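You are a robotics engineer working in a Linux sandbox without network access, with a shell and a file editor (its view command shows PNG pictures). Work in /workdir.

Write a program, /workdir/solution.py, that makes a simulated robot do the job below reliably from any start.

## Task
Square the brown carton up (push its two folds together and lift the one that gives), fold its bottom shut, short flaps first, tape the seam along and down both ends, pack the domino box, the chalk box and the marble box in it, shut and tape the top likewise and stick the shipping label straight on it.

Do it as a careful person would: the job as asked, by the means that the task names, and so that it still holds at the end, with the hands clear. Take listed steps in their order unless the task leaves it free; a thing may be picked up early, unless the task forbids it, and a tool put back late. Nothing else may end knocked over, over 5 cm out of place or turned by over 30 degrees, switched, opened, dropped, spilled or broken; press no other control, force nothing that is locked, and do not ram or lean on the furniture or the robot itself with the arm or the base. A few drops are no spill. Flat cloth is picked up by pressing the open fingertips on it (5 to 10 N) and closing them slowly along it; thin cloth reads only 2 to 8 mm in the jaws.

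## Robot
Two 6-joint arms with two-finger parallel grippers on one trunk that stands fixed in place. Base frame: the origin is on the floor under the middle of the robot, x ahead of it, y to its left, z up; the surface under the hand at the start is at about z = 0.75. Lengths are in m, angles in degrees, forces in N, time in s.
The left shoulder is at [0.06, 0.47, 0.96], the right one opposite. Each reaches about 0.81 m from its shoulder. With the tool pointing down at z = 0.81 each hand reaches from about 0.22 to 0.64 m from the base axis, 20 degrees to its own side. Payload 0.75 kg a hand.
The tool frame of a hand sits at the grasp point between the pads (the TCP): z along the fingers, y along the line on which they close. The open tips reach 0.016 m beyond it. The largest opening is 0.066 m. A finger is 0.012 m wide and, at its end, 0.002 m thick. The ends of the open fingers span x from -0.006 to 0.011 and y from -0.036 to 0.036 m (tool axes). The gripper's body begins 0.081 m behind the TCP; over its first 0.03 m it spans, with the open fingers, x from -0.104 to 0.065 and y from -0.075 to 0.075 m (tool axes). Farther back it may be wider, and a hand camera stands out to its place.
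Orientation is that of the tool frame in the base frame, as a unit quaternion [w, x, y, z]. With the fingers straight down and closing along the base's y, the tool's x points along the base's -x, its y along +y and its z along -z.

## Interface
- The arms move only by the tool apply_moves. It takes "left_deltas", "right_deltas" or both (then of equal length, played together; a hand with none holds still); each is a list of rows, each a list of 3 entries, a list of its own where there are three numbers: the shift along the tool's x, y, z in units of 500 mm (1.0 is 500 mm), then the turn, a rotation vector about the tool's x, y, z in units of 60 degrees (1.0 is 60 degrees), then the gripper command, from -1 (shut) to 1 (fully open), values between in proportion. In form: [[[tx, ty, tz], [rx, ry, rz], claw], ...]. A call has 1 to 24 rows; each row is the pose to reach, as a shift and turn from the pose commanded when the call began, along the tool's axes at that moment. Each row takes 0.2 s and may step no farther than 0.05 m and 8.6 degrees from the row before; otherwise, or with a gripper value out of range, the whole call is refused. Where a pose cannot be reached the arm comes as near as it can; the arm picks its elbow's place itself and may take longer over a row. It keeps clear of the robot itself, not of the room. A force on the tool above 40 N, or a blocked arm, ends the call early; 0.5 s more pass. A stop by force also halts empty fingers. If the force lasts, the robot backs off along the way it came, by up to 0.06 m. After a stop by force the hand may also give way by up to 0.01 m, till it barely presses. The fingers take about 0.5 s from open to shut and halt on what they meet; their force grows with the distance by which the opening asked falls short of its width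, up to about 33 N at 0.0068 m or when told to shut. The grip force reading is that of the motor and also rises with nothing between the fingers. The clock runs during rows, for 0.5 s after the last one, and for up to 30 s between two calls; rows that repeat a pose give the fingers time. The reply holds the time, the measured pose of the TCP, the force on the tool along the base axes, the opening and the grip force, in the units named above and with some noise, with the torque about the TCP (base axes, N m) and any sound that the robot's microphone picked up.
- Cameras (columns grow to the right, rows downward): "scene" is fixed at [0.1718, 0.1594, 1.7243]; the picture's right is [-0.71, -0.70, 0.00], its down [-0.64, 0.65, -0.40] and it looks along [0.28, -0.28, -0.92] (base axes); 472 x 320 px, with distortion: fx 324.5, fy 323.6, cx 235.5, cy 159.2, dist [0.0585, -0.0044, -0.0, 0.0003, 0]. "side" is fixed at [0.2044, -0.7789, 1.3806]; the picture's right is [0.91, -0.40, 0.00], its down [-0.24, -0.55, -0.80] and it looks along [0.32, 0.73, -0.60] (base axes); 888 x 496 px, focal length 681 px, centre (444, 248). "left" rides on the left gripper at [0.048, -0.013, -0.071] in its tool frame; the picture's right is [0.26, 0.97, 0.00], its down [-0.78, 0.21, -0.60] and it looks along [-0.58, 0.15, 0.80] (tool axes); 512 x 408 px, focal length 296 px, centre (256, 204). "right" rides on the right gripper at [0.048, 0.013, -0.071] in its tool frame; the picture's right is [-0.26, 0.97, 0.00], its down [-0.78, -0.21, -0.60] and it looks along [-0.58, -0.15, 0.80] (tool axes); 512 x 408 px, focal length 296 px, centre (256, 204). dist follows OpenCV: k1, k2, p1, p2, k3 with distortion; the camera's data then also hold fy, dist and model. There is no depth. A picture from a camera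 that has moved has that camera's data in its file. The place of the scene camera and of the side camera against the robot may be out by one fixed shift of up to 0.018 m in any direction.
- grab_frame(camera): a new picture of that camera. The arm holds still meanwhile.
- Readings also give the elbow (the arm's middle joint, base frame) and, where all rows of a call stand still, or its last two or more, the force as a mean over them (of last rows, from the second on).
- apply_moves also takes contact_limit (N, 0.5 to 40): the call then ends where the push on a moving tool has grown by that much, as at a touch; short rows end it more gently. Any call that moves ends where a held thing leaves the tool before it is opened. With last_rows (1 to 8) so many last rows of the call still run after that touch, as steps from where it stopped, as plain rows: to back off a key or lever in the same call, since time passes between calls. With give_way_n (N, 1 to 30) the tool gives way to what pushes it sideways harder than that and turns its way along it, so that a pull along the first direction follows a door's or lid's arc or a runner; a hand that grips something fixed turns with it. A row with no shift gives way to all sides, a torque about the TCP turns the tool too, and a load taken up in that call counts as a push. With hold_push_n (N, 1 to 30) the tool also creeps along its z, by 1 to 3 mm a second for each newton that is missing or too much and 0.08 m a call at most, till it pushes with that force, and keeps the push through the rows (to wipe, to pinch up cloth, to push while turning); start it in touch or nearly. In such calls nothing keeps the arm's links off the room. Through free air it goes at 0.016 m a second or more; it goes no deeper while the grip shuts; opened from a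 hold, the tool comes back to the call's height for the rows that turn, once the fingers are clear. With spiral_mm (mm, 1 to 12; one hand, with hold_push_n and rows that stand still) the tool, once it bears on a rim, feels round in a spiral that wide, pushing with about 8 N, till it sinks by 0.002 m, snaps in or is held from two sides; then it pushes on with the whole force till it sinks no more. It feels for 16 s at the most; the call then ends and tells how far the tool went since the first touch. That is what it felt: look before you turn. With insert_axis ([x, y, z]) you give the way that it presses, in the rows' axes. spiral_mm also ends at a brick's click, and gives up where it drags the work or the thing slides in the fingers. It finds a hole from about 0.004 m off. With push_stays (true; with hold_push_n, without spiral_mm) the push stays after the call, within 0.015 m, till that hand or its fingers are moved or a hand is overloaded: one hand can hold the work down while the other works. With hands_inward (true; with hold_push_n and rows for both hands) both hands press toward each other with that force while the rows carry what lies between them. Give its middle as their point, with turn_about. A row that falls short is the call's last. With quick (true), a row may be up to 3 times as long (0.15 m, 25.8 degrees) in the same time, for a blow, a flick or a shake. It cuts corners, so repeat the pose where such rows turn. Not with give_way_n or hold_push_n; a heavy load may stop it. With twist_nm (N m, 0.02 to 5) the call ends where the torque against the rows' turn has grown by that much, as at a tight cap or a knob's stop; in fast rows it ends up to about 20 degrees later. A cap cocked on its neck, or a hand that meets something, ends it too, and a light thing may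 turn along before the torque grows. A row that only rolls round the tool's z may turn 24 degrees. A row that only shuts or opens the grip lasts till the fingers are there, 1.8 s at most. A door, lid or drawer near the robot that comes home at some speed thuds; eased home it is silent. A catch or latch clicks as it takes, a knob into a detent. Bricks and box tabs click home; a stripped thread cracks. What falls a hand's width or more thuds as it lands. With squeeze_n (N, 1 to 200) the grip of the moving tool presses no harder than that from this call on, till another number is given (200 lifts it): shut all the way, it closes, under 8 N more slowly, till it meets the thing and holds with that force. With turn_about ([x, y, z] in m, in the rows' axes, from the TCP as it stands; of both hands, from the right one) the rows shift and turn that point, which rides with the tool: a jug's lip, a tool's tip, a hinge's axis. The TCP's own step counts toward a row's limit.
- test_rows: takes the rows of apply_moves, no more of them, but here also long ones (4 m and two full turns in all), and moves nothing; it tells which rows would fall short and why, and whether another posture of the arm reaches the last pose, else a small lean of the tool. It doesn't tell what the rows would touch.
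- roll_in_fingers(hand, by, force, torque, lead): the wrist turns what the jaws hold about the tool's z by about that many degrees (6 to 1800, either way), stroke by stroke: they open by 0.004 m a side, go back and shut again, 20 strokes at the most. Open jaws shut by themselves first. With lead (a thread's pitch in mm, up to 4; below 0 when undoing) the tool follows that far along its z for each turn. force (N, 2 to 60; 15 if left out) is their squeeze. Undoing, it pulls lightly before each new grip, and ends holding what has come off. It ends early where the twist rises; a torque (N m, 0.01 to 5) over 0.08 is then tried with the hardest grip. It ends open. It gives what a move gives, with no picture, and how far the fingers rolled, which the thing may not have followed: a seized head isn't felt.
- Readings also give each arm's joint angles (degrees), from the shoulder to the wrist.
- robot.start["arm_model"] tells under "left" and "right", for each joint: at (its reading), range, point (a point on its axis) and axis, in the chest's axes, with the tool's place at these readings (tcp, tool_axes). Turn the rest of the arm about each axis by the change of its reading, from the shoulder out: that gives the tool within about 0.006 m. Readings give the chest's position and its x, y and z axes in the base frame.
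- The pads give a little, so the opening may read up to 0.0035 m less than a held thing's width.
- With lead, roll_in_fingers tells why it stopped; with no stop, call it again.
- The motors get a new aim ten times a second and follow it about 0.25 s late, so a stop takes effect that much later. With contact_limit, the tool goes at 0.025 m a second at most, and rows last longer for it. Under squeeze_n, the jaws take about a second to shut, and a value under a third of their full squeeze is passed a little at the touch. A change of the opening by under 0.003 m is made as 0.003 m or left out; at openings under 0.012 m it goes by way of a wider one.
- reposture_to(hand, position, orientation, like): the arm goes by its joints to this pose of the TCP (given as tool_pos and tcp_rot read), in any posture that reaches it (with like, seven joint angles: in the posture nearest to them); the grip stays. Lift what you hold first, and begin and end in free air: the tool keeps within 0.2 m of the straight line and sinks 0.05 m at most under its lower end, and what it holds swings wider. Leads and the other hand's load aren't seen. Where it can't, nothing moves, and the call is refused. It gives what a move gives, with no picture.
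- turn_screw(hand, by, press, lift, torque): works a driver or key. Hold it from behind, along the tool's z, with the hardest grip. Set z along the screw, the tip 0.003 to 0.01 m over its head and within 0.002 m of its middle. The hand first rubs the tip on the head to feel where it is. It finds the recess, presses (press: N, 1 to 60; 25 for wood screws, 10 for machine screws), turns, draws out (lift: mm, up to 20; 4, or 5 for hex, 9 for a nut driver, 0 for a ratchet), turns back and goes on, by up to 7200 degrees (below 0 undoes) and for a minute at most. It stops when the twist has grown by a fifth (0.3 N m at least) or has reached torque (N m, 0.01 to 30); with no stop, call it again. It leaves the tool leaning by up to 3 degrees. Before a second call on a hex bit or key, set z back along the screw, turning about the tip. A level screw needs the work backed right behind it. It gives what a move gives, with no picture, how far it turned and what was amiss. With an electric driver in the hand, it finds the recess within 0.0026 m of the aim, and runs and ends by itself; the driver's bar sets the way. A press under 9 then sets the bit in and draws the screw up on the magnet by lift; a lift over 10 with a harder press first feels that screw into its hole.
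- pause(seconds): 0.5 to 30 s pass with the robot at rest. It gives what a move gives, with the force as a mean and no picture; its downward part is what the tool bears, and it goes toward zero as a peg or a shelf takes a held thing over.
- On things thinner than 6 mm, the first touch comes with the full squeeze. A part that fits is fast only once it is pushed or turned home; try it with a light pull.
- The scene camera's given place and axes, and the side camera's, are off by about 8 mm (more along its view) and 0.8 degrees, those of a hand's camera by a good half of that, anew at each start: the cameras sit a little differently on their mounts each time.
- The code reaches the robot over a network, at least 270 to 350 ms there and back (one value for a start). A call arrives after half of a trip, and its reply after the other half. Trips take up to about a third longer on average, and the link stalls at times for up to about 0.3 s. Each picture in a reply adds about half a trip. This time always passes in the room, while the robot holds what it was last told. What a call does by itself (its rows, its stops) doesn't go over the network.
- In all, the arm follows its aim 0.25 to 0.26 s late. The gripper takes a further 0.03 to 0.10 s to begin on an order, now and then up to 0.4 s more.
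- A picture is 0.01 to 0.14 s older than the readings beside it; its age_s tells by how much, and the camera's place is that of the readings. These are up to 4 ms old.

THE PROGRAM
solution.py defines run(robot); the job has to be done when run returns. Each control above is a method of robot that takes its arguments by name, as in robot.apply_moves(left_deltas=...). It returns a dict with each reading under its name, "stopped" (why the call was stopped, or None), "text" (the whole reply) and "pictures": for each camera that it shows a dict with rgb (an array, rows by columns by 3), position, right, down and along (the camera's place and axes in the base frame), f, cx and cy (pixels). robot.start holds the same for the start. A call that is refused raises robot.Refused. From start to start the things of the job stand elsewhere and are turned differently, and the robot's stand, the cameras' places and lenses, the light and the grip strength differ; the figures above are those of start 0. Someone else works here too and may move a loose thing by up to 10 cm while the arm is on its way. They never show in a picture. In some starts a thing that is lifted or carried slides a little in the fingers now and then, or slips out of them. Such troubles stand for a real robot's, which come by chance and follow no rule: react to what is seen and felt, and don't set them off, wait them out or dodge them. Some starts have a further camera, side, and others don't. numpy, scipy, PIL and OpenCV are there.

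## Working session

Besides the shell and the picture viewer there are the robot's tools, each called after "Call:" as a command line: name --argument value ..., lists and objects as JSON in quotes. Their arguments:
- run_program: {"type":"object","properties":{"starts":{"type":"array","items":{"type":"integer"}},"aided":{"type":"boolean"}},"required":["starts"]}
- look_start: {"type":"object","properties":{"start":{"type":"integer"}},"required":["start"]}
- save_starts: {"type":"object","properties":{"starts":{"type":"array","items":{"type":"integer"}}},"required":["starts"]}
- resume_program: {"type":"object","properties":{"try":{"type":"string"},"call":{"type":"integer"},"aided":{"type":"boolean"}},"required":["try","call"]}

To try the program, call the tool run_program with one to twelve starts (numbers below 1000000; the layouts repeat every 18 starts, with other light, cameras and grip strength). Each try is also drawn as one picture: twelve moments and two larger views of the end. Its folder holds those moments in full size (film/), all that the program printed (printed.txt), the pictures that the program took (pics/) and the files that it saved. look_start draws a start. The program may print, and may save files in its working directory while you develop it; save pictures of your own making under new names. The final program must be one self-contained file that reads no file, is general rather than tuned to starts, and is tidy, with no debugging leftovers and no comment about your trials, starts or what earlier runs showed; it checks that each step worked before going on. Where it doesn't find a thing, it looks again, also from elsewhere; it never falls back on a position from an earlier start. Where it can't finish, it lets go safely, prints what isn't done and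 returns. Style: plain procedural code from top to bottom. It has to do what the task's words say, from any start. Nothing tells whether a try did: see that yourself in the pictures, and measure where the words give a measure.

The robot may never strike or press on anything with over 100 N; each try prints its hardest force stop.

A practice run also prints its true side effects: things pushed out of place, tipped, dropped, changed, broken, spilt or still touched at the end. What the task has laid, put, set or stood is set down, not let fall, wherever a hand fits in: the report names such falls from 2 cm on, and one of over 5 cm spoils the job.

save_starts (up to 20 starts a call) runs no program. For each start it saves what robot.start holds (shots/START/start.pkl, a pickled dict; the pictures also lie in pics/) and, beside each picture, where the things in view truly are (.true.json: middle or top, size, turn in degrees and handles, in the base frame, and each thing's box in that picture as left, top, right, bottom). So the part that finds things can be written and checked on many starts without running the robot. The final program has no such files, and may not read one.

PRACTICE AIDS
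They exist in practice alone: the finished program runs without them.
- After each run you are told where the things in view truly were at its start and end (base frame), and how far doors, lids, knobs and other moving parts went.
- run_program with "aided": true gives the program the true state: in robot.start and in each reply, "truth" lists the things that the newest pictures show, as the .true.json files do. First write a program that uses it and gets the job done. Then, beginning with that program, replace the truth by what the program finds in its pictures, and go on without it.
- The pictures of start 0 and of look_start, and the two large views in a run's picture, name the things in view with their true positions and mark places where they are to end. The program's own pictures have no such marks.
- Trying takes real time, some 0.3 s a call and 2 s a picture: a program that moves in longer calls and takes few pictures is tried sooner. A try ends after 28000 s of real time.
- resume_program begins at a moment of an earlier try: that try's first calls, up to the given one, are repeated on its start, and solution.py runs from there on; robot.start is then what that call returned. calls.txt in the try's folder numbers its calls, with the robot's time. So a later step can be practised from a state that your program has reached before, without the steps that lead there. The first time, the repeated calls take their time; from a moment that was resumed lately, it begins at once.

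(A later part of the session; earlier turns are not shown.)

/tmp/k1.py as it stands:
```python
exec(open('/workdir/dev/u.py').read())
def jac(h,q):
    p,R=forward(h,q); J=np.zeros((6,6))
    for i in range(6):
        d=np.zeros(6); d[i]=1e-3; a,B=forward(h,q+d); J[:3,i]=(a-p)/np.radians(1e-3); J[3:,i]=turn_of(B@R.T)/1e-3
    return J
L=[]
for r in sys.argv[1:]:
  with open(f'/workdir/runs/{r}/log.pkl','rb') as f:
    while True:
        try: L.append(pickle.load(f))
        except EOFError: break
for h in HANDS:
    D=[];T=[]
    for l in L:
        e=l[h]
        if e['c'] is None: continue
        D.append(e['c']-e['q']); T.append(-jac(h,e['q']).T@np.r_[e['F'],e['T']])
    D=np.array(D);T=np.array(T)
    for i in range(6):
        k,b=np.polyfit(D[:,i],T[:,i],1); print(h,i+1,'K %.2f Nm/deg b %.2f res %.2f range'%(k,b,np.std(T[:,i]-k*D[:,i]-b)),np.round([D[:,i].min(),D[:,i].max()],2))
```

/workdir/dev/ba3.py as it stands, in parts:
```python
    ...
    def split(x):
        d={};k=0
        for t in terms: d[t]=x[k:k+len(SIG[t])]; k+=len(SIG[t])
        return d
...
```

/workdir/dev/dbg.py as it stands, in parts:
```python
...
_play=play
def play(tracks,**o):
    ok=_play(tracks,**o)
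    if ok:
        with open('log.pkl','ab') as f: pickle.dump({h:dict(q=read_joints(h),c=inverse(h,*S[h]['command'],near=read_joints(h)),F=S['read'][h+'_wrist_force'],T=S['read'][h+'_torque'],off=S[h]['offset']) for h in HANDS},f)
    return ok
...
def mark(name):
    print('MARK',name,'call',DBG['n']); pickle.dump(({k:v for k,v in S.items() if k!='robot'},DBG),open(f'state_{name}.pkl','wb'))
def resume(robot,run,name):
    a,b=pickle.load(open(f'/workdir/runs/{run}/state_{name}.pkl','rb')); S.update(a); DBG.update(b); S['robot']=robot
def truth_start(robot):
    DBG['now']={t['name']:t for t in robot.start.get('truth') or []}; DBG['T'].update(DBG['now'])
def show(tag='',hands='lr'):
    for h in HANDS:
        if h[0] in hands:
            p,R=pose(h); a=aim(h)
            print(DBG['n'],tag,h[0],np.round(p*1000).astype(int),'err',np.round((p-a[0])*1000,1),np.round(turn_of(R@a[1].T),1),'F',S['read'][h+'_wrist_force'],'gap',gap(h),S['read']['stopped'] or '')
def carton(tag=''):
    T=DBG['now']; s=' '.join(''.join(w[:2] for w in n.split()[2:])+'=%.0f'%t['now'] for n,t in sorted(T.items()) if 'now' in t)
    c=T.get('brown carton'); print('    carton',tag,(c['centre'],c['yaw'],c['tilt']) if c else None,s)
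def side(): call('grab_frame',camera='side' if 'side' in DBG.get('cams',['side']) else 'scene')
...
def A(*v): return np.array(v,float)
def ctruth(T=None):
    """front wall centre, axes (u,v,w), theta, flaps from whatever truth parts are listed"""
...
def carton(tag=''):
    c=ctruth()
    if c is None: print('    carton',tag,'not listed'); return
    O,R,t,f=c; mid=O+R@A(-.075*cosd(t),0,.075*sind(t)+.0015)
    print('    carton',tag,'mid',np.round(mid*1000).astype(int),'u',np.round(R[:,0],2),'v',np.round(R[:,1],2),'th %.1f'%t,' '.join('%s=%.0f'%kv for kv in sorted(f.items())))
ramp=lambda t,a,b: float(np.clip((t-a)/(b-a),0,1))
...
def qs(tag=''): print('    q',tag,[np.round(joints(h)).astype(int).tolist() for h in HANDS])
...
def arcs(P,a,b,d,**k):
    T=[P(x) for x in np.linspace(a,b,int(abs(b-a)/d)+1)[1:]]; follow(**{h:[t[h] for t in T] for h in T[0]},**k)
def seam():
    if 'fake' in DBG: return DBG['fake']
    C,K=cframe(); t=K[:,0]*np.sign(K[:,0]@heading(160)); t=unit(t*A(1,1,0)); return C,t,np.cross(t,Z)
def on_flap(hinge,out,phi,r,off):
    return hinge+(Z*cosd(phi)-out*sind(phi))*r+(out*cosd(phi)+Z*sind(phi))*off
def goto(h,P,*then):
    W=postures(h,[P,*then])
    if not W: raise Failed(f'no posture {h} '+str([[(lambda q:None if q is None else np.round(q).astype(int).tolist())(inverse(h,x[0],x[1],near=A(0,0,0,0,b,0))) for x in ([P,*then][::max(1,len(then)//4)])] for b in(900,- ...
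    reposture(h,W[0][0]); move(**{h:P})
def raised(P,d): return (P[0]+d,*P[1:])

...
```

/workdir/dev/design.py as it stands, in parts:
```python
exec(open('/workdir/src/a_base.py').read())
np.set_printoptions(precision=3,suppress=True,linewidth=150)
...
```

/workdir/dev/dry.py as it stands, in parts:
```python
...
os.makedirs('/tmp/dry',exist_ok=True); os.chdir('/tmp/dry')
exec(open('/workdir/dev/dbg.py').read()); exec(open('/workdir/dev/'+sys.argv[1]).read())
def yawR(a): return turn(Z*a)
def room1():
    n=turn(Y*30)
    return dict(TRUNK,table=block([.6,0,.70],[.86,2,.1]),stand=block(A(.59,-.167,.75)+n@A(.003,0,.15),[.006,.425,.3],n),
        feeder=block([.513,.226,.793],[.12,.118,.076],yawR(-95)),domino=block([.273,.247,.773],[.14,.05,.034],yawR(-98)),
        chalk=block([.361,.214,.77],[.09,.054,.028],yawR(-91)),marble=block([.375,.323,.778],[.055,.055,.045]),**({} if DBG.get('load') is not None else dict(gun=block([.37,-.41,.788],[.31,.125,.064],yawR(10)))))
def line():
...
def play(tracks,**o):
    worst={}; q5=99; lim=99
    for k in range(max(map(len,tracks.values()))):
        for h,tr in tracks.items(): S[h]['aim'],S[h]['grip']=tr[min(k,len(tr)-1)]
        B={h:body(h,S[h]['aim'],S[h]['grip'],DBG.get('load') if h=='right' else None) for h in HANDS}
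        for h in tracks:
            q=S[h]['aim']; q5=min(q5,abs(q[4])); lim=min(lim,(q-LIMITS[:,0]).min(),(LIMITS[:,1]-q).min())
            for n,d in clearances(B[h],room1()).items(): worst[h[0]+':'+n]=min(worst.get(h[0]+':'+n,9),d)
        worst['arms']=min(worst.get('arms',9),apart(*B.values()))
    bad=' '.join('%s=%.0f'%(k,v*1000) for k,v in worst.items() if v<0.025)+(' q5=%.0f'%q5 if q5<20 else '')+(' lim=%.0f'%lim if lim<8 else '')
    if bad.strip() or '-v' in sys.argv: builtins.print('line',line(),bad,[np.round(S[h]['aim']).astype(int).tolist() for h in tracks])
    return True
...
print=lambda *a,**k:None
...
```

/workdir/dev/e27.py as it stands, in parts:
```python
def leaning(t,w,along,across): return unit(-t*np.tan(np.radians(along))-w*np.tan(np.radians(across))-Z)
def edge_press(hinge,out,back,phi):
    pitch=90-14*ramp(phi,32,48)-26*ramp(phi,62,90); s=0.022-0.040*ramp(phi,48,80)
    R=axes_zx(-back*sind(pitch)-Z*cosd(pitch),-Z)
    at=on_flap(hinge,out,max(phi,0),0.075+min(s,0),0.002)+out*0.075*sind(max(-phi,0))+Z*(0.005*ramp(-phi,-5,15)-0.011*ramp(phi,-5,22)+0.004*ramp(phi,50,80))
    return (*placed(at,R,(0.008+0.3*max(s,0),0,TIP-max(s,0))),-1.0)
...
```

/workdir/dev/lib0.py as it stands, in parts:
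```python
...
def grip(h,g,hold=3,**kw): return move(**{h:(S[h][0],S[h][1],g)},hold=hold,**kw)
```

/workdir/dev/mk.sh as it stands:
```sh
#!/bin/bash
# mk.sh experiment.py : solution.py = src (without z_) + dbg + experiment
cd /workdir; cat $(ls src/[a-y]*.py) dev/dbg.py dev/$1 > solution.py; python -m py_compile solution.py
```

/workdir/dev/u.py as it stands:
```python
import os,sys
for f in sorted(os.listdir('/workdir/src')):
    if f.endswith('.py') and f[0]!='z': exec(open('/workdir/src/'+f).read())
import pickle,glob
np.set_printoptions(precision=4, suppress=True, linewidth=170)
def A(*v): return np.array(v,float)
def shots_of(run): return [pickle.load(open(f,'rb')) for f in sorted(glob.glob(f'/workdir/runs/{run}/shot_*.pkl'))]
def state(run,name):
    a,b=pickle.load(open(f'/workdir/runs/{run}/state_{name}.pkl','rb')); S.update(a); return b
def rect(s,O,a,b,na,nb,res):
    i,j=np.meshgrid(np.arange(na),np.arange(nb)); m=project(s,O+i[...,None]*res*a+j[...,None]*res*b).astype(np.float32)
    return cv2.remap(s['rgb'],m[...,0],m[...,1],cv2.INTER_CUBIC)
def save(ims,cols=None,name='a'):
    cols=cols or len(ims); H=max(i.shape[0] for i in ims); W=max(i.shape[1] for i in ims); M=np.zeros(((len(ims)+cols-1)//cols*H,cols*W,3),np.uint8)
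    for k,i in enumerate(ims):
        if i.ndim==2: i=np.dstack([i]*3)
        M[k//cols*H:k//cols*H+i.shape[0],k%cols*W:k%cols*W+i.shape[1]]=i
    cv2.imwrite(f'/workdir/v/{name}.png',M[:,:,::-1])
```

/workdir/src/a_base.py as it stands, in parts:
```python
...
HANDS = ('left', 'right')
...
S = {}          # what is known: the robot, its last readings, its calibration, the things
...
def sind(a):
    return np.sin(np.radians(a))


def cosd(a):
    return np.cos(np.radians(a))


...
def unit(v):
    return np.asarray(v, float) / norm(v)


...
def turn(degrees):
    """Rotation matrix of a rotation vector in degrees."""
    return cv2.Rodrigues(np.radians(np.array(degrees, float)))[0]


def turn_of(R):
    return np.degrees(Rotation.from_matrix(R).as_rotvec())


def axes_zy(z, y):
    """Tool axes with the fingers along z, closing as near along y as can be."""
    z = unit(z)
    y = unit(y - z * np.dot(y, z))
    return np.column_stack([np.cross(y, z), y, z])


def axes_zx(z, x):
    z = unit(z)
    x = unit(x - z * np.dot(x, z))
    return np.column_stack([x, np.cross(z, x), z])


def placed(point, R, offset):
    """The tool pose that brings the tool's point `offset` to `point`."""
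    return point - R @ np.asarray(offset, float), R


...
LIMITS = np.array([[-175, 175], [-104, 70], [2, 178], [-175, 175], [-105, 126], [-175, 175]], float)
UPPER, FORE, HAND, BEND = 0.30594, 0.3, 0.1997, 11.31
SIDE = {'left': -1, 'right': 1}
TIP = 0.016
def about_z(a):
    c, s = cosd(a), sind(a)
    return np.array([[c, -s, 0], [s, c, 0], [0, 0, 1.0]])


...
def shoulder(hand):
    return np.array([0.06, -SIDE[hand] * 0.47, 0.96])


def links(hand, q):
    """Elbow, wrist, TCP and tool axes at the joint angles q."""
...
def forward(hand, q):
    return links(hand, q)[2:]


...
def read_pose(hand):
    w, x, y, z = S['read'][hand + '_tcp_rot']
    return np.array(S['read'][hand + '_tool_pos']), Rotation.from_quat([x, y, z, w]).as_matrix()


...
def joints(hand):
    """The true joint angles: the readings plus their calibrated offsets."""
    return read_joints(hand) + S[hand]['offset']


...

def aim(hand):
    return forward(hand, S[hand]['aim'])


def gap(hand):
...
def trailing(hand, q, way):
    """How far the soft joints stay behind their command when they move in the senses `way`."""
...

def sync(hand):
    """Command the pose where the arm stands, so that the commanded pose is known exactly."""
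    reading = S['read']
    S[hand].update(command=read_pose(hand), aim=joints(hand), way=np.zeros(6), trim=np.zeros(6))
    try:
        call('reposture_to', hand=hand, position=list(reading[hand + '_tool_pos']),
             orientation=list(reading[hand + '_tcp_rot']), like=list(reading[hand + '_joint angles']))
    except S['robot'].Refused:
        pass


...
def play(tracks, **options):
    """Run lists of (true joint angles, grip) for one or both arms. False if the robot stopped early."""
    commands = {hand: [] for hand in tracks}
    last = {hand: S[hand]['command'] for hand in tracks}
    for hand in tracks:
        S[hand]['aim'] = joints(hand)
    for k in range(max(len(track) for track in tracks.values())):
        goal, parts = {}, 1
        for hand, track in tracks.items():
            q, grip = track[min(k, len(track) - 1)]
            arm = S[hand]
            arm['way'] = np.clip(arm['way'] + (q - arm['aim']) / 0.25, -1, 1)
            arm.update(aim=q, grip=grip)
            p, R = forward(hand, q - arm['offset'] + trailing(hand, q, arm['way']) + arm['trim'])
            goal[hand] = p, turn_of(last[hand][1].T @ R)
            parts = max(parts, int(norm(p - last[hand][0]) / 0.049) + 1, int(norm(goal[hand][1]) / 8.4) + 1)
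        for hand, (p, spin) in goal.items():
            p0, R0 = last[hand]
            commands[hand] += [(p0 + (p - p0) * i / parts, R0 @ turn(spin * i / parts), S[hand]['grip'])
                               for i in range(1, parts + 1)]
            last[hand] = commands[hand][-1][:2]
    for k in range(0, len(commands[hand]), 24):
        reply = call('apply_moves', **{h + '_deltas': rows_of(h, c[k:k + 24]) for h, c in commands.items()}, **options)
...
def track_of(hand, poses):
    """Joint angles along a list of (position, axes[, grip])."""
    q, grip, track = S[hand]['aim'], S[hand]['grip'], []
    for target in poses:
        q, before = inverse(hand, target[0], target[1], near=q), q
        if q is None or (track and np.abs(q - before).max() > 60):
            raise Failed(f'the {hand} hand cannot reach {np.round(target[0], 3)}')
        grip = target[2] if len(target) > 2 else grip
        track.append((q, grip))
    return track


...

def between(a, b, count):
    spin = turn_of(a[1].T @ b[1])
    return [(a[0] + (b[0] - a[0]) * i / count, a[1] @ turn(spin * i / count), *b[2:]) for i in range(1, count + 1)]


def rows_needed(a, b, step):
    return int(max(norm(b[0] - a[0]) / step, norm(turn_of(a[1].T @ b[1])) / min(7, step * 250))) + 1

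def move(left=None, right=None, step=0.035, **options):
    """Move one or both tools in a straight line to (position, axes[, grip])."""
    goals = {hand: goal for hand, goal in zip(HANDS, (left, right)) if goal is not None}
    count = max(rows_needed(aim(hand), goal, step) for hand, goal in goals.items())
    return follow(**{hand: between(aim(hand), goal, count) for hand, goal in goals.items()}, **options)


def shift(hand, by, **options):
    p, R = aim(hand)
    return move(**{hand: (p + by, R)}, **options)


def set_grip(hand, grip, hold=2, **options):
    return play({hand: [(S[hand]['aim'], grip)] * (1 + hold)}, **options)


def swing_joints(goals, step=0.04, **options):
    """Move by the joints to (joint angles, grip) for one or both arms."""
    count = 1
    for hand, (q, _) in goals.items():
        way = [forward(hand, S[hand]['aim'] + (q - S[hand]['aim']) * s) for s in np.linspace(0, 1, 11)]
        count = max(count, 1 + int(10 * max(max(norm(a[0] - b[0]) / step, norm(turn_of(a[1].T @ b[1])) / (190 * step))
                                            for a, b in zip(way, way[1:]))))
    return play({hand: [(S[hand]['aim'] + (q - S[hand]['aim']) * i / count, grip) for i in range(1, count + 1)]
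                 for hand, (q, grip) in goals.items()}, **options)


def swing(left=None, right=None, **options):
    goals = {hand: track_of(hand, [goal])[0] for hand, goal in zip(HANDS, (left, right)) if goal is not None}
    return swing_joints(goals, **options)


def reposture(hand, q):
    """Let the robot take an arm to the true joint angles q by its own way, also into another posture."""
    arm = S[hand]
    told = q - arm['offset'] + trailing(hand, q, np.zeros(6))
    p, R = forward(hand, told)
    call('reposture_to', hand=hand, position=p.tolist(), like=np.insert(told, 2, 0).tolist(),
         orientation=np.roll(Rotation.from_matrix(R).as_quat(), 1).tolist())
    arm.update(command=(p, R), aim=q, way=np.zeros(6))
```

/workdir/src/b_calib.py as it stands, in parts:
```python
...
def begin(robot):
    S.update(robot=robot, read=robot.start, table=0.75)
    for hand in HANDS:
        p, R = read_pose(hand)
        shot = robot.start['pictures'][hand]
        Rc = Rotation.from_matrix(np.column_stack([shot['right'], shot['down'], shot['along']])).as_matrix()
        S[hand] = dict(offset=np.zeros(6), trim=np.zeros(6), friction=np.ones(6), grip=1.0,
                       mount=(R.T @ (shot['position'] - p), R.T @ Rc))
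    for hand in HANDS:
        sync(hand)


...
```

```bash
cd /workdir && python - <<'E'
s=open('src/a_base.py').read()
s=s.replace('''UPPER, FORE, HAND, BEND''','''STIFFNESS = np.array([3.7, 3.7, 3.7, 0.9, 1.7, 0.18])      # N m for a degree
UPPER, FORE, HAND, BEND''',1)
s=s.replace('''def sync(hand):
    """Command the pose where the arm stands, so that the commanded pose is known exactly."""
    reading = S['read']
    S[hand].update(command=read_pose(hand), aim=joints(hand), way=np.zeros(6), trim=np.zeros(6))''','''def yielding(hand, q, forces):
    """How far the soft joints give way where the hand exerts forces: a list of (force, its point in tool axes)."""
    elbow, wrist, tcp, R = links(hand, q)
    s = SIDE[hand]
    across, fore = about_z(s * q[0])[:, 1], unit(wrist - elbow)
    axes = np.array([s * Z, across, across, s * fore, turn(fore * s * q[3]) @ across, s * R[:, 2]])
    origins = np.array([shoulder(hand), shoulder(hand), elbow, wrist, wrist, wrist])
    return sum((axes * np.cross(tcp + R @ point - origins, force)).sum(1) for force, point in forces) / STIFFNESS


def sync(hand):
    """Command the pose where the arm stands, so that the commanded pose is known exactly."""
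    reading = S['read']
    S[hand].update(command=read_pose(hand), aim=joints(hand), way=np.zeros(6), push=np.zeros(3))''')
s=s.replace('''    """Run lists of (true joint angles, grip) for one or both arms. False if the robot stopped early."""''','''    """Run lists of (true joint angles, grip, push) for one or both arms. False if the robot stopped early."""''')
s=s.replace('''            q, grip = track[min(k, len(track) - 1)]
            arm = S[hand]
            arm['way'] = np.clip(arm['way'] + (q - arm['aim']) / 0.25, -1, 1)
            arm.update(aim=q, grip=grip)
            p, R = forward(hand, q - arm['offset'] + trailing(hand, q, arm['way']) + arm['trim'])
''','''            q, grip, push = track[min(k, len(track) - 1)]
            arm = S[hand]
            arm['way'] = np.clip(arm['way'] + (q - arm['aim']) / 0.25, -1, 1)
            arm.update(aim=q, grip=grip, push=push)
            given = yielding(hand, q, [(push, arm['point']), arm['weight']])
            p, R = forward(hand, q - arm['offset'] + trailing(hand, q, arm['way']) + given)
''')
s=s.replace('''    """Joint angles along a list of (position, axes[, grip])."""''','''    """Joint angles, grip and push along a list of (position, axes[, grip[, push]])."""''')
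s=s.replace("        track.append((q, grip))\n","        track.append((q, grip, target[3] if len(target) > 3 else np.zeros(3)))\n")
s=s.replace('''def between(a, b, count):
    spin = turn_of(a[1].T @ b[1])
    return [(a[0] + (b[0] - a[0]) * i / count, a[1] @ turn(spin * i / count), *b[2:]) for i in range(1, count + 1)]
''','''def between(a, b, count):
    """Poses from a to b. The grip is b's from the first; a push grows or fades on the way."""
    spin = turn_of(a[1].T @ b[1])
    pushes = [end[3] if len(end) > 3 else np.zeros(3) for end in (a, b)]
    return [(a[0] + (b[0] - a[0]) * f, a[1] @ turn(spin * f), *b[2:3],
             *([pushes[0] + (pushes[1] - pushes[0]) * f] if len(b) > 2 else [])) for f in np.arange(1, count + 1) / count]
''')
s=s.replace('''def aim(hand):
    return forward(hand, S[hand]['aim'])
''','''def aim(hand):
    """What the hand was last told: position, axes, grip and push."""
    return (*forward(hand, S[hand]['aim']), S[hand]['grip'], S[hand]['push'])
''')
s=s.replace('''    p, R = aim(hand)
    return move(**{hand: (p + by, R)}, **options)''','''    p, R, grip, _ = aim(hand)
    return move(**{hand: (p + by, R, grip, np.zeros(3) if push is None else push)}, **options)''').replace("def shift(hand, by, **options):","def shift(hand, by, push=None, **options):")
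s=s.replace("[(S[hand]['aim'], grip)] * (1 + hold)","[(S[hand]['aim'], grip, S[hand]['push'])] * (1 + hold)")
s=s.replace('''    return play({hand: [(S[hand]['aim'] + (q - S[hand]['aim']) * i / count, grip) for i in range(1, count + 1)]
''','''    return play({hand: [(S[hand]['aim'] + (q - S[hand]['aim']) * i / count, grip, np.zeros(3)) for i in range(1, count + 1)]
''')
s=s.replace("track_of(hand, [goal])[0] for hand","track_of(hand, [goal])[0][:2] for hand")
s=s.replace("told = q - arm['offset'] + trailing(hand, q, np.zeros(6))","told = q - arm['offset'] + trailing(hand, q, np.zeros(6)) + yielding(hand, q, [arm['weight']])")
s=s.replace("arm.update(command=(p, R), aim=q, way=np.zeros(6))","arm.update(command=(p, R), aim=q, way=np.zeros(6), push=np.zeros(3))")
s=s.replace('''def play(tracks''','''def empty(hand):
    """Note that a hand holds nothing and pushes with its fingertips."""
    S[hand].update(point=np.array([0, 0, TIP]), weight=(np.zeros(3), np.zeros(3)), load=None)


def play(tracks''')
open('src/a_base.py','w').write(s)
s=open('src/b_calib.py').read()
s=s.replace("offset=np.zeros(6), trim=np.zeros(6), friction","offset=np.zeros(6), friction").replace("    for hand in HANDS:\n        sync(hand)","    for hand in HANDS:\n        empty(hand)\n        sync(hand)")
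open('src/b_calib.py','w').write(s)
s=open('dev/dbg.py').read()
s=s.replace("DBG.update(b); S['robot']=robot","DBG.update(b); S['robot']=robot\n    for h in HANDS:\n        if 'push' not in S[h]: empty(h); S[h]['push']=np.zeros(3)")
s=s.replace("def raised(P,d): return (P[0]+d,*P[1:])","def raised(P,d): return (P[0]+d,*P[1:3])")
s+='''
def leaning(t,w,along,across): return unit(-t*np.tan(np.radians(along))-w*np.tan(np.radians(across))-Z)
def flaps(): return ctruth()[3] if S['robot'] else {}
def real(): return S['robot'] is not None
'''
open('dev/dbg.py','w').write(s)
s=open('dev/dry.py').read()
s=s.replace("S[h]['aim'],S[h]['grip']=tr[","S[h]['aim'],S[h]['grip'],S[h]['push']=tr[").replace("DBG.get('load') if h=='right' else None","S[h]['load']").replace("DBG.get('load') is not None","S['right']['load'] is not None")
open('dev/dry.py','w').write(s)
E
cat > /tmp/t.py <<'E'
exec(open('/tmp/k1.py').read().split('L=[]')[0])
for h in HANDS:
    q=A(30,20,80,40,50,-30); F=A(1,2,-4); pt=A(.01,.02,.03); p,R=forward(h,q)
    print(yielding(h,q,[(F,pt)])*STIFFNESS, jac(h,q).T@np.r_[F,np.cross(R@pt,F)])
E
python /tmp/t.py
cat > dev/e29.py <<'E'
def edge_press(hinge,out,back,phi):
    pitch=90-13*ramp(phi,35,55)-25*ramp(phi,76,92); s=0.022-0.040*ramp(phi,48,76)
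    R=axes_zx(-back*sind(pitch)-Z*cosd(pitch),-Z)
    at=on_flap(hinge,out,max(phi,0),0.075+min(s,0),0.002)+out*0.075*sind(max(-phi,0))+Z*0.005*ramp(-phi,0,15)
    push=(-Z*4.2-out*1.5*(1-ramp(phi,35,60)))*ramp(phi,-5,22)
    return (*placed(at,R,(0.008+0.3*max(s,0),0,TIP-max(s,0))),-1.0,push)
def run(robot):
    resume(robot,'036_start1','stand'); C,t,w=seam()
    def shortpush(out,phi): return -(out*cosd(phi)+Z*sind(phi))*3*ramp(phi,0,30)
    def right(phi):
        R=axes_zy(leaning(t,w,-8-12*ramp(phi,20,90),-15),t)
        return (*placed(on_flap(C-t*0.112+Z*0.047,-t,phi,0.056,0.002)+w*0.018,R,(0.0025,-0.033,TIP)),1.0,shortpush(-t,phi))
    RL=axes_zx(leaning(t,w,46,0),-Z)
    def left(phi):
        return (*placed(on_flap(C+t*0.112+Z*0.047,t,phi,0.056-0.016*ramp(phi,50,100),0.002)+w*0.018,RL,(0.007,0,TIP)),-1.0,shortpush(t,phi))
    RH=axes_zy(leaning(t,w,-20,-15),t)
    def both(u,up,dw=0,F=0): return (*placed(C+t*u+w*(0.010+dw)+Z*(0.049+up),RH,(0.0025,0.034,TIP)),1.0,-Z*F)
    flapA=lambda phi: edge_press(C+w*0.0765+Z*0.0505+t*0.075,w,unit(w+t*0.5),phi)
    flapB=lambda phi: edge_press(C-w*0.0765+Z*0.0505-t*0.02,-w,unit(-w-t*0.4),phi)
    goto('right',raised(right(-15),Z*0.04),right(90),both(0.047,0)); goto('left',raised(left(-15),Z*0.05+t*0.02),left(90))
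    P=lambda phi: dict(left=left(phi),right=right(phi))
    move(**P(-15),step=0.02)
    arcs(P,-15,50,5,hold=1); carton()
    if abs(ctruth()[2]-90)>6: return
    arcs(P,50,100,4,hold=1); show('100'); carton()
    move(right=both(0.030,0.004,0.004,3),step=0.005)
    move(right=both(0.047,-0.013,0,5.5),step=0.005,hold=1); show('both','r'); carton()
    move(left=raised(left(100),Z*0.09+t*0.07))
    goto('left',raised(flapA(-20),Z*0.04+w*0.01),*[flapA(k) for k in range(0,91,10)]); move(left=flapA(-20),step=0.015); carton(); mark('held')
    if min(flaps().get('lbo',90),flaps().get('rbo',90))<88: return
    arcs(lambda phi: dict(left=flapA(phi)),-20,28,4,hold=1); show('A28','l'); carton()
    arcs(lambda phi: dict(left=flapA(phi)),28,50,4,hold=1); show('A50'); carton(); side()
    if flaps().get('fbo',50)<38: return
    move(right=both(0.04,0.05,-0.008),step=0.01); move(right=both(0.03,0.13,-0.04)); carton()
    arcs(lambda phi: dict(left=flapA(phi)),50,75,4,hold=1); show('A75','l'); carton()
    arcs(lambda phi: dict(left=flapA(phi)),75,90,3); shift('left',0*Z,-Z*9,hold=1); show('A','l'); carton(); mark('A')
    if flaps().get('fbo',90)<84: return
    C,t,w=seam()
    goto('right',raised(flapB(-20),Z*0.05-w*0.01),*[flapB(k) for k in range(0,91,10)]); move(right=flapB(-20),step=0.015)
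    arcs(lambda phi: dict(right=flapB(phi)),-20,50,4,hold=1); show('B50','r'); carton()
    arcs(lambda phi: dict(right=flapB(phi)),50,90,4); shift('right',0*Z,-Z*6,hold=1); show('B'); carton(); side(); mark('B')
E
dev/mk.sh e29.py && python dev/dry.py e29.py
```

```text
[-1.2708  2.2953  1.6943 -0.7097  0.1395  0.019 ] [-1.2708  2.2953  1.6943 -0.7097  0.1395  0.019 ]
[ 0.4495  2.3458  1.2221 -0.3033 -0.001  -0.0301] [ 0.4495  2.3458  1.2221 -0.3033 -0.001  -0.0301]
line 27 arms=19 [[37, 24, 87, 26, 65, -35]]
line 31 arms=17 [[47, 33, 92, 117, 57, -133]]
line 32 arms=15 [[50, 32, 89, 107, 47, -125]]
line 34 arms=16 [[36, 20, 81, 25, 74, -31]]
ok
```

Call:
resume_program --try "036_start1" --call 80 --aided true

```text
start 1: the program ran to its end; ended at 199 s after 28 calls; force stops 0; side effects: parcel right bottom is still touched; parcel front bottom is still touched; parcel back bottom is still touched; picture: runs/043_start1/film.png
truly, at the start (base frame, m): domino box middle [0.273, 0.247, 0.773], turned -98.0 degrees; brown carton inside top [0.317, -0.008, 0.828], turned -90.0 degrees; chalk box middle [0.361, 0.214, 0.77], turned -91.0 degrees; marble box middle [0.375, 0.323, 0.778], turned -87.0 degrees; shipping label middle [0.487, 0.228, 0.831], turned -95.0 degrees; brown carton left wall middle [0.362, 0.027, 0.758], turned to 2.0 degrees (shut 90.0, open 0.0); brown carton front bottom flap middle [0.273, -0.009, 0.752], turned to 0.0 degrees (shut 90.0, open 0.0); brown carton left bottom flap middle [0.277, 0.027, 0.758], turned to 0.0 degrees (shut 90.0, open 0.0); brown carton back wall middle [0.363, -0.158, 0.761], turned to 178.0 degrees (shut 90.0, open 0.0); brown carton front top flap middle [0.451, -0.008, 0.752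], turned to 0.0 degrees (shut 90.0, open 0.0); brown carton left top flap middle [0.447, 0.028, 0.758], turned to 0.0 degrees (shut 90.0, open 0.0); brown carton back bottom flap middle [0.274, -0.158, 0.761], turned to 0.0 degrees (shut 90.0, open 0.0); brown carton back top flap middle [0.452, -0.157, 0.761], turned to 0.0 degrees (shut 90.0, open 0.0); black packing board middle [0.391, 0.272, 0.753], turned -95.0 degrees; brown carton right wall middle [0.363, -0.193, 0.754], turned to 2.0 degrees (shut 90.0, open 0.0); brown carton right bottom flap middle [0.278, -0.194, 0.754], turned to -0.0 degrees (shut 90.0, open 0.0)
truly, at the end (base frame, m): brown carton middle [0.442, -0.052, 0.876], turned 143.0 degrees; domino box middle [0.273, 0.247, 0.773], turned -98.0 degrees; brown carton inside top [0.395, -0.113, 0.92], turned 143.0 degrees; chalk box middle [0.361, 0.214, 0.77], turned -91.0 degrees; marble box middle [0.375, 0.323, 0.778], turned -87.0 degrees; shipping label middle [0.487, 0.228, 0.831], turned -95.0 degrees; brown carton right bottom flap middle [0.338, -0.069, 0.921], turned to 91.8 degrees (shut 90.0, open 0.0); brown carton back bottom flap middle [0.372, -0.148, 0.941], turned to 67.2 degrees (shut 90.0, open 0.0); brown carton front bottom flap middle [0.419, -0.083, 0.926], turned to 90.4 degrees (shut 90.0, open 0.0); brown carton left bottom flap middle [0.454, -0.16, 0.922], turned to 90.1 degrees (shut 90.0, open 0.0); brown carton right wall middle [0.308, -0.046, 0.876], turned to 91.0 degrees (shut 90.0, open 0.0); brown carton back wall middle [0.351, -0.176, 0.875], turned to 89.0 degrees (shut 90.0, open 0.0); brown carton left wall middle [0.485, -0.182, 0.876], turned to 91.0 degrees (shut 90.0, open 0.0); brown carton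 right top flap middle [0.308, -0.045, 0.791], turned to -0.0 degrees (shut 90.0, open 0.0); brown carton back top flap middle [0.356, -0.169, 0.787], turned to 11.1 degrees (shut 90.0, open 0.0); brown carton front top flap middle [0.444, -0.05, 0.788], turned to -3.2 degrees (shut 90.0, open 0.0)
truly, parts that move: brown carton left wall turns from 90 (shut) to 0 (open) degrees: 2 at the start, 2 to 91 on the way, 91 at the end; brown carton front bottom flap turns from 90 (shut) to 0 (open) degrees: 0 at the start, 0 to 90.4 on the way, 90.4 at the end; brown carton left bottom flap turns from 90 (shut) to 0 (open) degrees: 0 at the start, 0 to 102.2 on the way, 90.1 at the end; brown carton back wall turns from 90 (shut) to 0 (open) degrees: 178 at the start, 89 to 178 on the way, 89 at the end; brown carton front top flap turns from 90 (shut) to 0 (open) degrees: 0 at the start, -3.7 to 9.6 on the way, -3.2 at the end; brown carton left top flap turns from 90 (shut) to 0 (open) degrees: 0 at the start, 0 to 0 on the way, 0 at the end; brown carton back bottom flap turns from 90 (shut) to 0 (open) degrees: 0 at the start, -0.6 to 67.2 on the way, 67.2 at the end; brown carton back top flap turns from 90 (shut) to 0 (open) degrees: 0 at the start, -1.5 to 11.5 on the way, 11.1 at the end
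    carton  mid [ 398 -136  876] u [ 0.84 -0.53  0.  ] v [ 0.  0. -1.] th 89.5 babo=-1 fbo=0 ft=0 lbo=46 lt=0 rbo=46 rt=-0
87 100 l [342 -77 931] err [ 1.2  0.3 -3.5] [0.3 0.3 0.3] F [2.9, -4.0, 6.8] gap 0.0 
87 100 r [ 431 -138  940] err [-0.2  0.3 -1.5] [-0.2 -0.1  0.5] F [-0.1, 2.1, 5.5] gap 0.0657 
    carton  mid [ 399 -135  876] u [ 0.84 -0.54  0.  ] v [ 0.  0. -1.] th 89.5 babo=-1 fbo=0 ft=1 lbo=99 lt=0 rbo=105 rt=-0
89 both r [ 395 -120  913] err [-0.6 -0.6 -3.6] [-0.7 -0.   0.3] F [7.9, 6.1, 0.9] gap 0.0658 
    carton  mid [ 395 -132  876] u [ 0.85 -0.53 -0.  ] v [-0.  0. -1.] th 90.1 babo=-1 bat=-0 fbo=0 ft=1 lbo=102 rbo=105 rt=-0
    carton  mid [ 395 -132  876] u [ 0.85 -0.53 -0.  ] v [-0.  0. -1.] th 90.1 babo=-1 bat=-0 fbo=0 ft=1 lbo=101 rbo=102 rt=-0
MARK held call 93
94 A28 l [ 358  -63 1007] err [ 2.   1.1 -1.2] [-0.   0.2  0.4] F [-0.9, 6.0, 8.4] gap 0.0 
    carton  mid [ 395 -134  876] u [ 0.85 -0.52 -0.  ] v [-0.  0. -1.] th 89.4 babo=-1 bat=1 fbo=25 ft=-1 lbo=100 rbo=102 rt=-0
95 A50 l [349 -80 996] err [4.2 3.  6. ] [-0.4 -0.6  0.4] F [2.0, 1.7, 1.5] gap 0.0 
95 A50 r [ 394 -119  916] err [-1.6 -0.3 -0.8] [-0.3 -0.3  0.3] F [3.7, 2.2, 1.0] gap 0.0657 
    carton  mid [ 395 -134  876] u [ 0.85 -0.52 -0.  ] v [-0.  0. -1.] th 89.4 babo=-1 bat=1 fbo=40 ft=-1 lbo=100 rbo=102 rt=-0
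    carton  mid [ 394 -137  876] u [ 0.87 -0.5  -0.  ] v [-0.  0. -1.] th 89.8 babo=-1 bat=3 fbo=37 ft=-1 lbo=86 rbo=85 rt=-0
99 A75 l [347 -64 952] err [ 1.1 -0.3 -3.6] [ 0.4  0.  -0.4] F [1.5, -3.1, 6.8] gap 0.0 
    carton  mid [ 407 -103  889] u [ 0.85 -0.52  0.04] v [-0.07 -0.18 -0.98] th 89.9 babo=-1 bat=-0 fbo=86 ft=10 lbo=90 rbo=90 rt=-0
101 A l [342 -69 935] err [ -3.3   0.3 -10. ] [ 0.8  0.3 -0.7] F [-1.1, 1.0, 8.2] gap 0.0 
    carton  mid [408 -95 876] u [ 0.82 -0.57 -0.  ] v [-0.  0. -1.] th 89.8 babo=-1 bat=-0 fbo=90 ft=3 lbo=90 rbo=97 rt=-0
MARK A call 101
105 B50 r [ 413 -118  995] err [-0.9  0.1  5.2] [ 0.3 -0.6 -0.1] F [-1.5, -1.0, 2.8] gap 0.0 
    carton  mid [408 -94 876] u [ 0.82 -0.57 -0.  ] v [-0.  0. -1.] th 89.8 babo=40 bat=-2 fbo=90 ft=4 lbo=90 rbo=97 rt=-0
107 B l [336 -74 937] err [-9.7 -4.9 -7.2] [ 0.6  0.7 -1. ] F [-3.5, -0.2, 11.5] gap 0.0 
107 B r [ 413 -127  963] err [ 1.4  3.6 18.2] [ 1.7 -1.4 -0.2] F [-1.4, -0.4, 24.5] gap 0.0 
    carton  mid [ 397 -114  876] u [ 0.79 -0.61 -0.  ] v [ 0.    0.01 -1.  ] th 91.0 babo=67 bat=11 fbo=90 ft=-3 lbo=90 rbo=92 rt=-0
MARK B call 108
```

```bash
cd /workdir
cat > dev/e30.py <<'E'
def edge_press(hinge,out,back,phi,pitch,s):
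    R=axes_zx(-back*sind(pitch)-Z*cosd(pitch),-Z)
    at=on_flap(hinge,out,max(phi,0),0.075,0.002)+out*0.075*sind(max(-phi,0))+Z*0.005*ramp(-phi,0,15)
    push=(-Z*5-out*1.5*(1-ramp(phi,45,70)))*ramp(phi,-5,22)
    return (*placed(at,R,(0.008+0.3*s,0,TIP-s)),-1.0,push)
def run(robot):
    resume(robot,'043_start1','held'); C,t,w=seam()
    RH=axes_zy(leaning(t,w,-20,-15),t)
    def both(u,up,dw=0,F=0): return (*placed(C+t*u+w*(0.010+dw)+Z*(0.049+up),RH,(0.0025,0.034,TIP)),1.0,-Z*F)
    flapA=lambda phi: edge_press(C+w*0.0765+Z*0.0505+t*0.085,w,unit(w+t*0.65),phi,90-14*ramp(phi,45,70),0.022)
    flapB=lambda phi: edge_press(C-w*0.0765+Z*0.0505+t*0.09,-w,unit(w+t*0.65),phi,57+14*ramp(phi,45,85),0.035)
    move(left=flapA(-20),step=0.015)
    arcs(lambda phi: dict(left=flapA(phi)),-20,55,4,hold=1); show('A55'); carton()
    if flaps().get('fbo',50)<38: return
    move(right=both(0.04,0.05,-0.008),step=0.01); move(right=both(0.02,0.11,-0.01)); carton()
    arcs(lambda phi: dict(left=flapA(phi)),55,86,4,hold=1); show('A','l'); carton(); side()
    if flaps().get('fbo',90)<78: return
    C,t,w=seam()
    RV=axes_zy(leaning(t,w,-15,-10),t); onA=(*placed(C-t*0.07+w*0.035+Z*0.0523,RV,(0.0025,0,TIP)),-1.0)
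    move(right=raised(onA,Z*0.09)); move(right=raised(onA,Z*0.008),step=0.02); move(right=(*onA,-Z*11),step=0.003,hold=1); show('onA','r'); carton(); mark('A')
    shift('left',Z*0.12)
    move(left=raised(flapB(-10),Z*0.03)); move(left=flapB(-10),step=0.01); qs()
    arcs(lambda phi: dict(left=flapB(phi)),-10,50,4,hold=1); show('B50','l'); carton()
    arcs(lambda phi: dict(left=flapB(phi)),50,90,4); shift('left',0*Z,-Z*10,hold=1); show('B'); carton(); side()
    shift('right',Z*0.12-w*0.05); show('alone','l'); carton(); side(); mark('B')
E
dev/mk.sh e30.py && python dev/dry.py e30.py -v
```

```text
line 12  [[41, 25, 103, 119, 58, -137]]
line 13  [[53, 31, 97, 125, 46, -139]]
line 15  [[36, 20, 82, 25, 74, -31]]
line 15  [[34, 20, 70, 24, 85, -28]]
line 16  [[55, 33, 94, 119, 38, -134]]
line 20  [[32, 36, 43, 18, 98, -25]]
line 20  [[32, 35, 61, 18, 83, -30]]
line 20  [[32, 35, 62, 18, 81, -30]]
line 21  [[55, 23, 87, 94, 33, -104]]
line 22  [[67, 38, 53, 31, 37, -38]]
line 22  [[67, 39, 58, 35, 33, -43]]
line 23  [[60, 32, 77, 59, 29, -72]]
line 24  [[57, 34, 90, 110, 32, -125]]
line 24  [[57, 34, 90, 110, 32, -125]]
line 25  [[29, 24, 57, 18, 97, -28]]
ok
```

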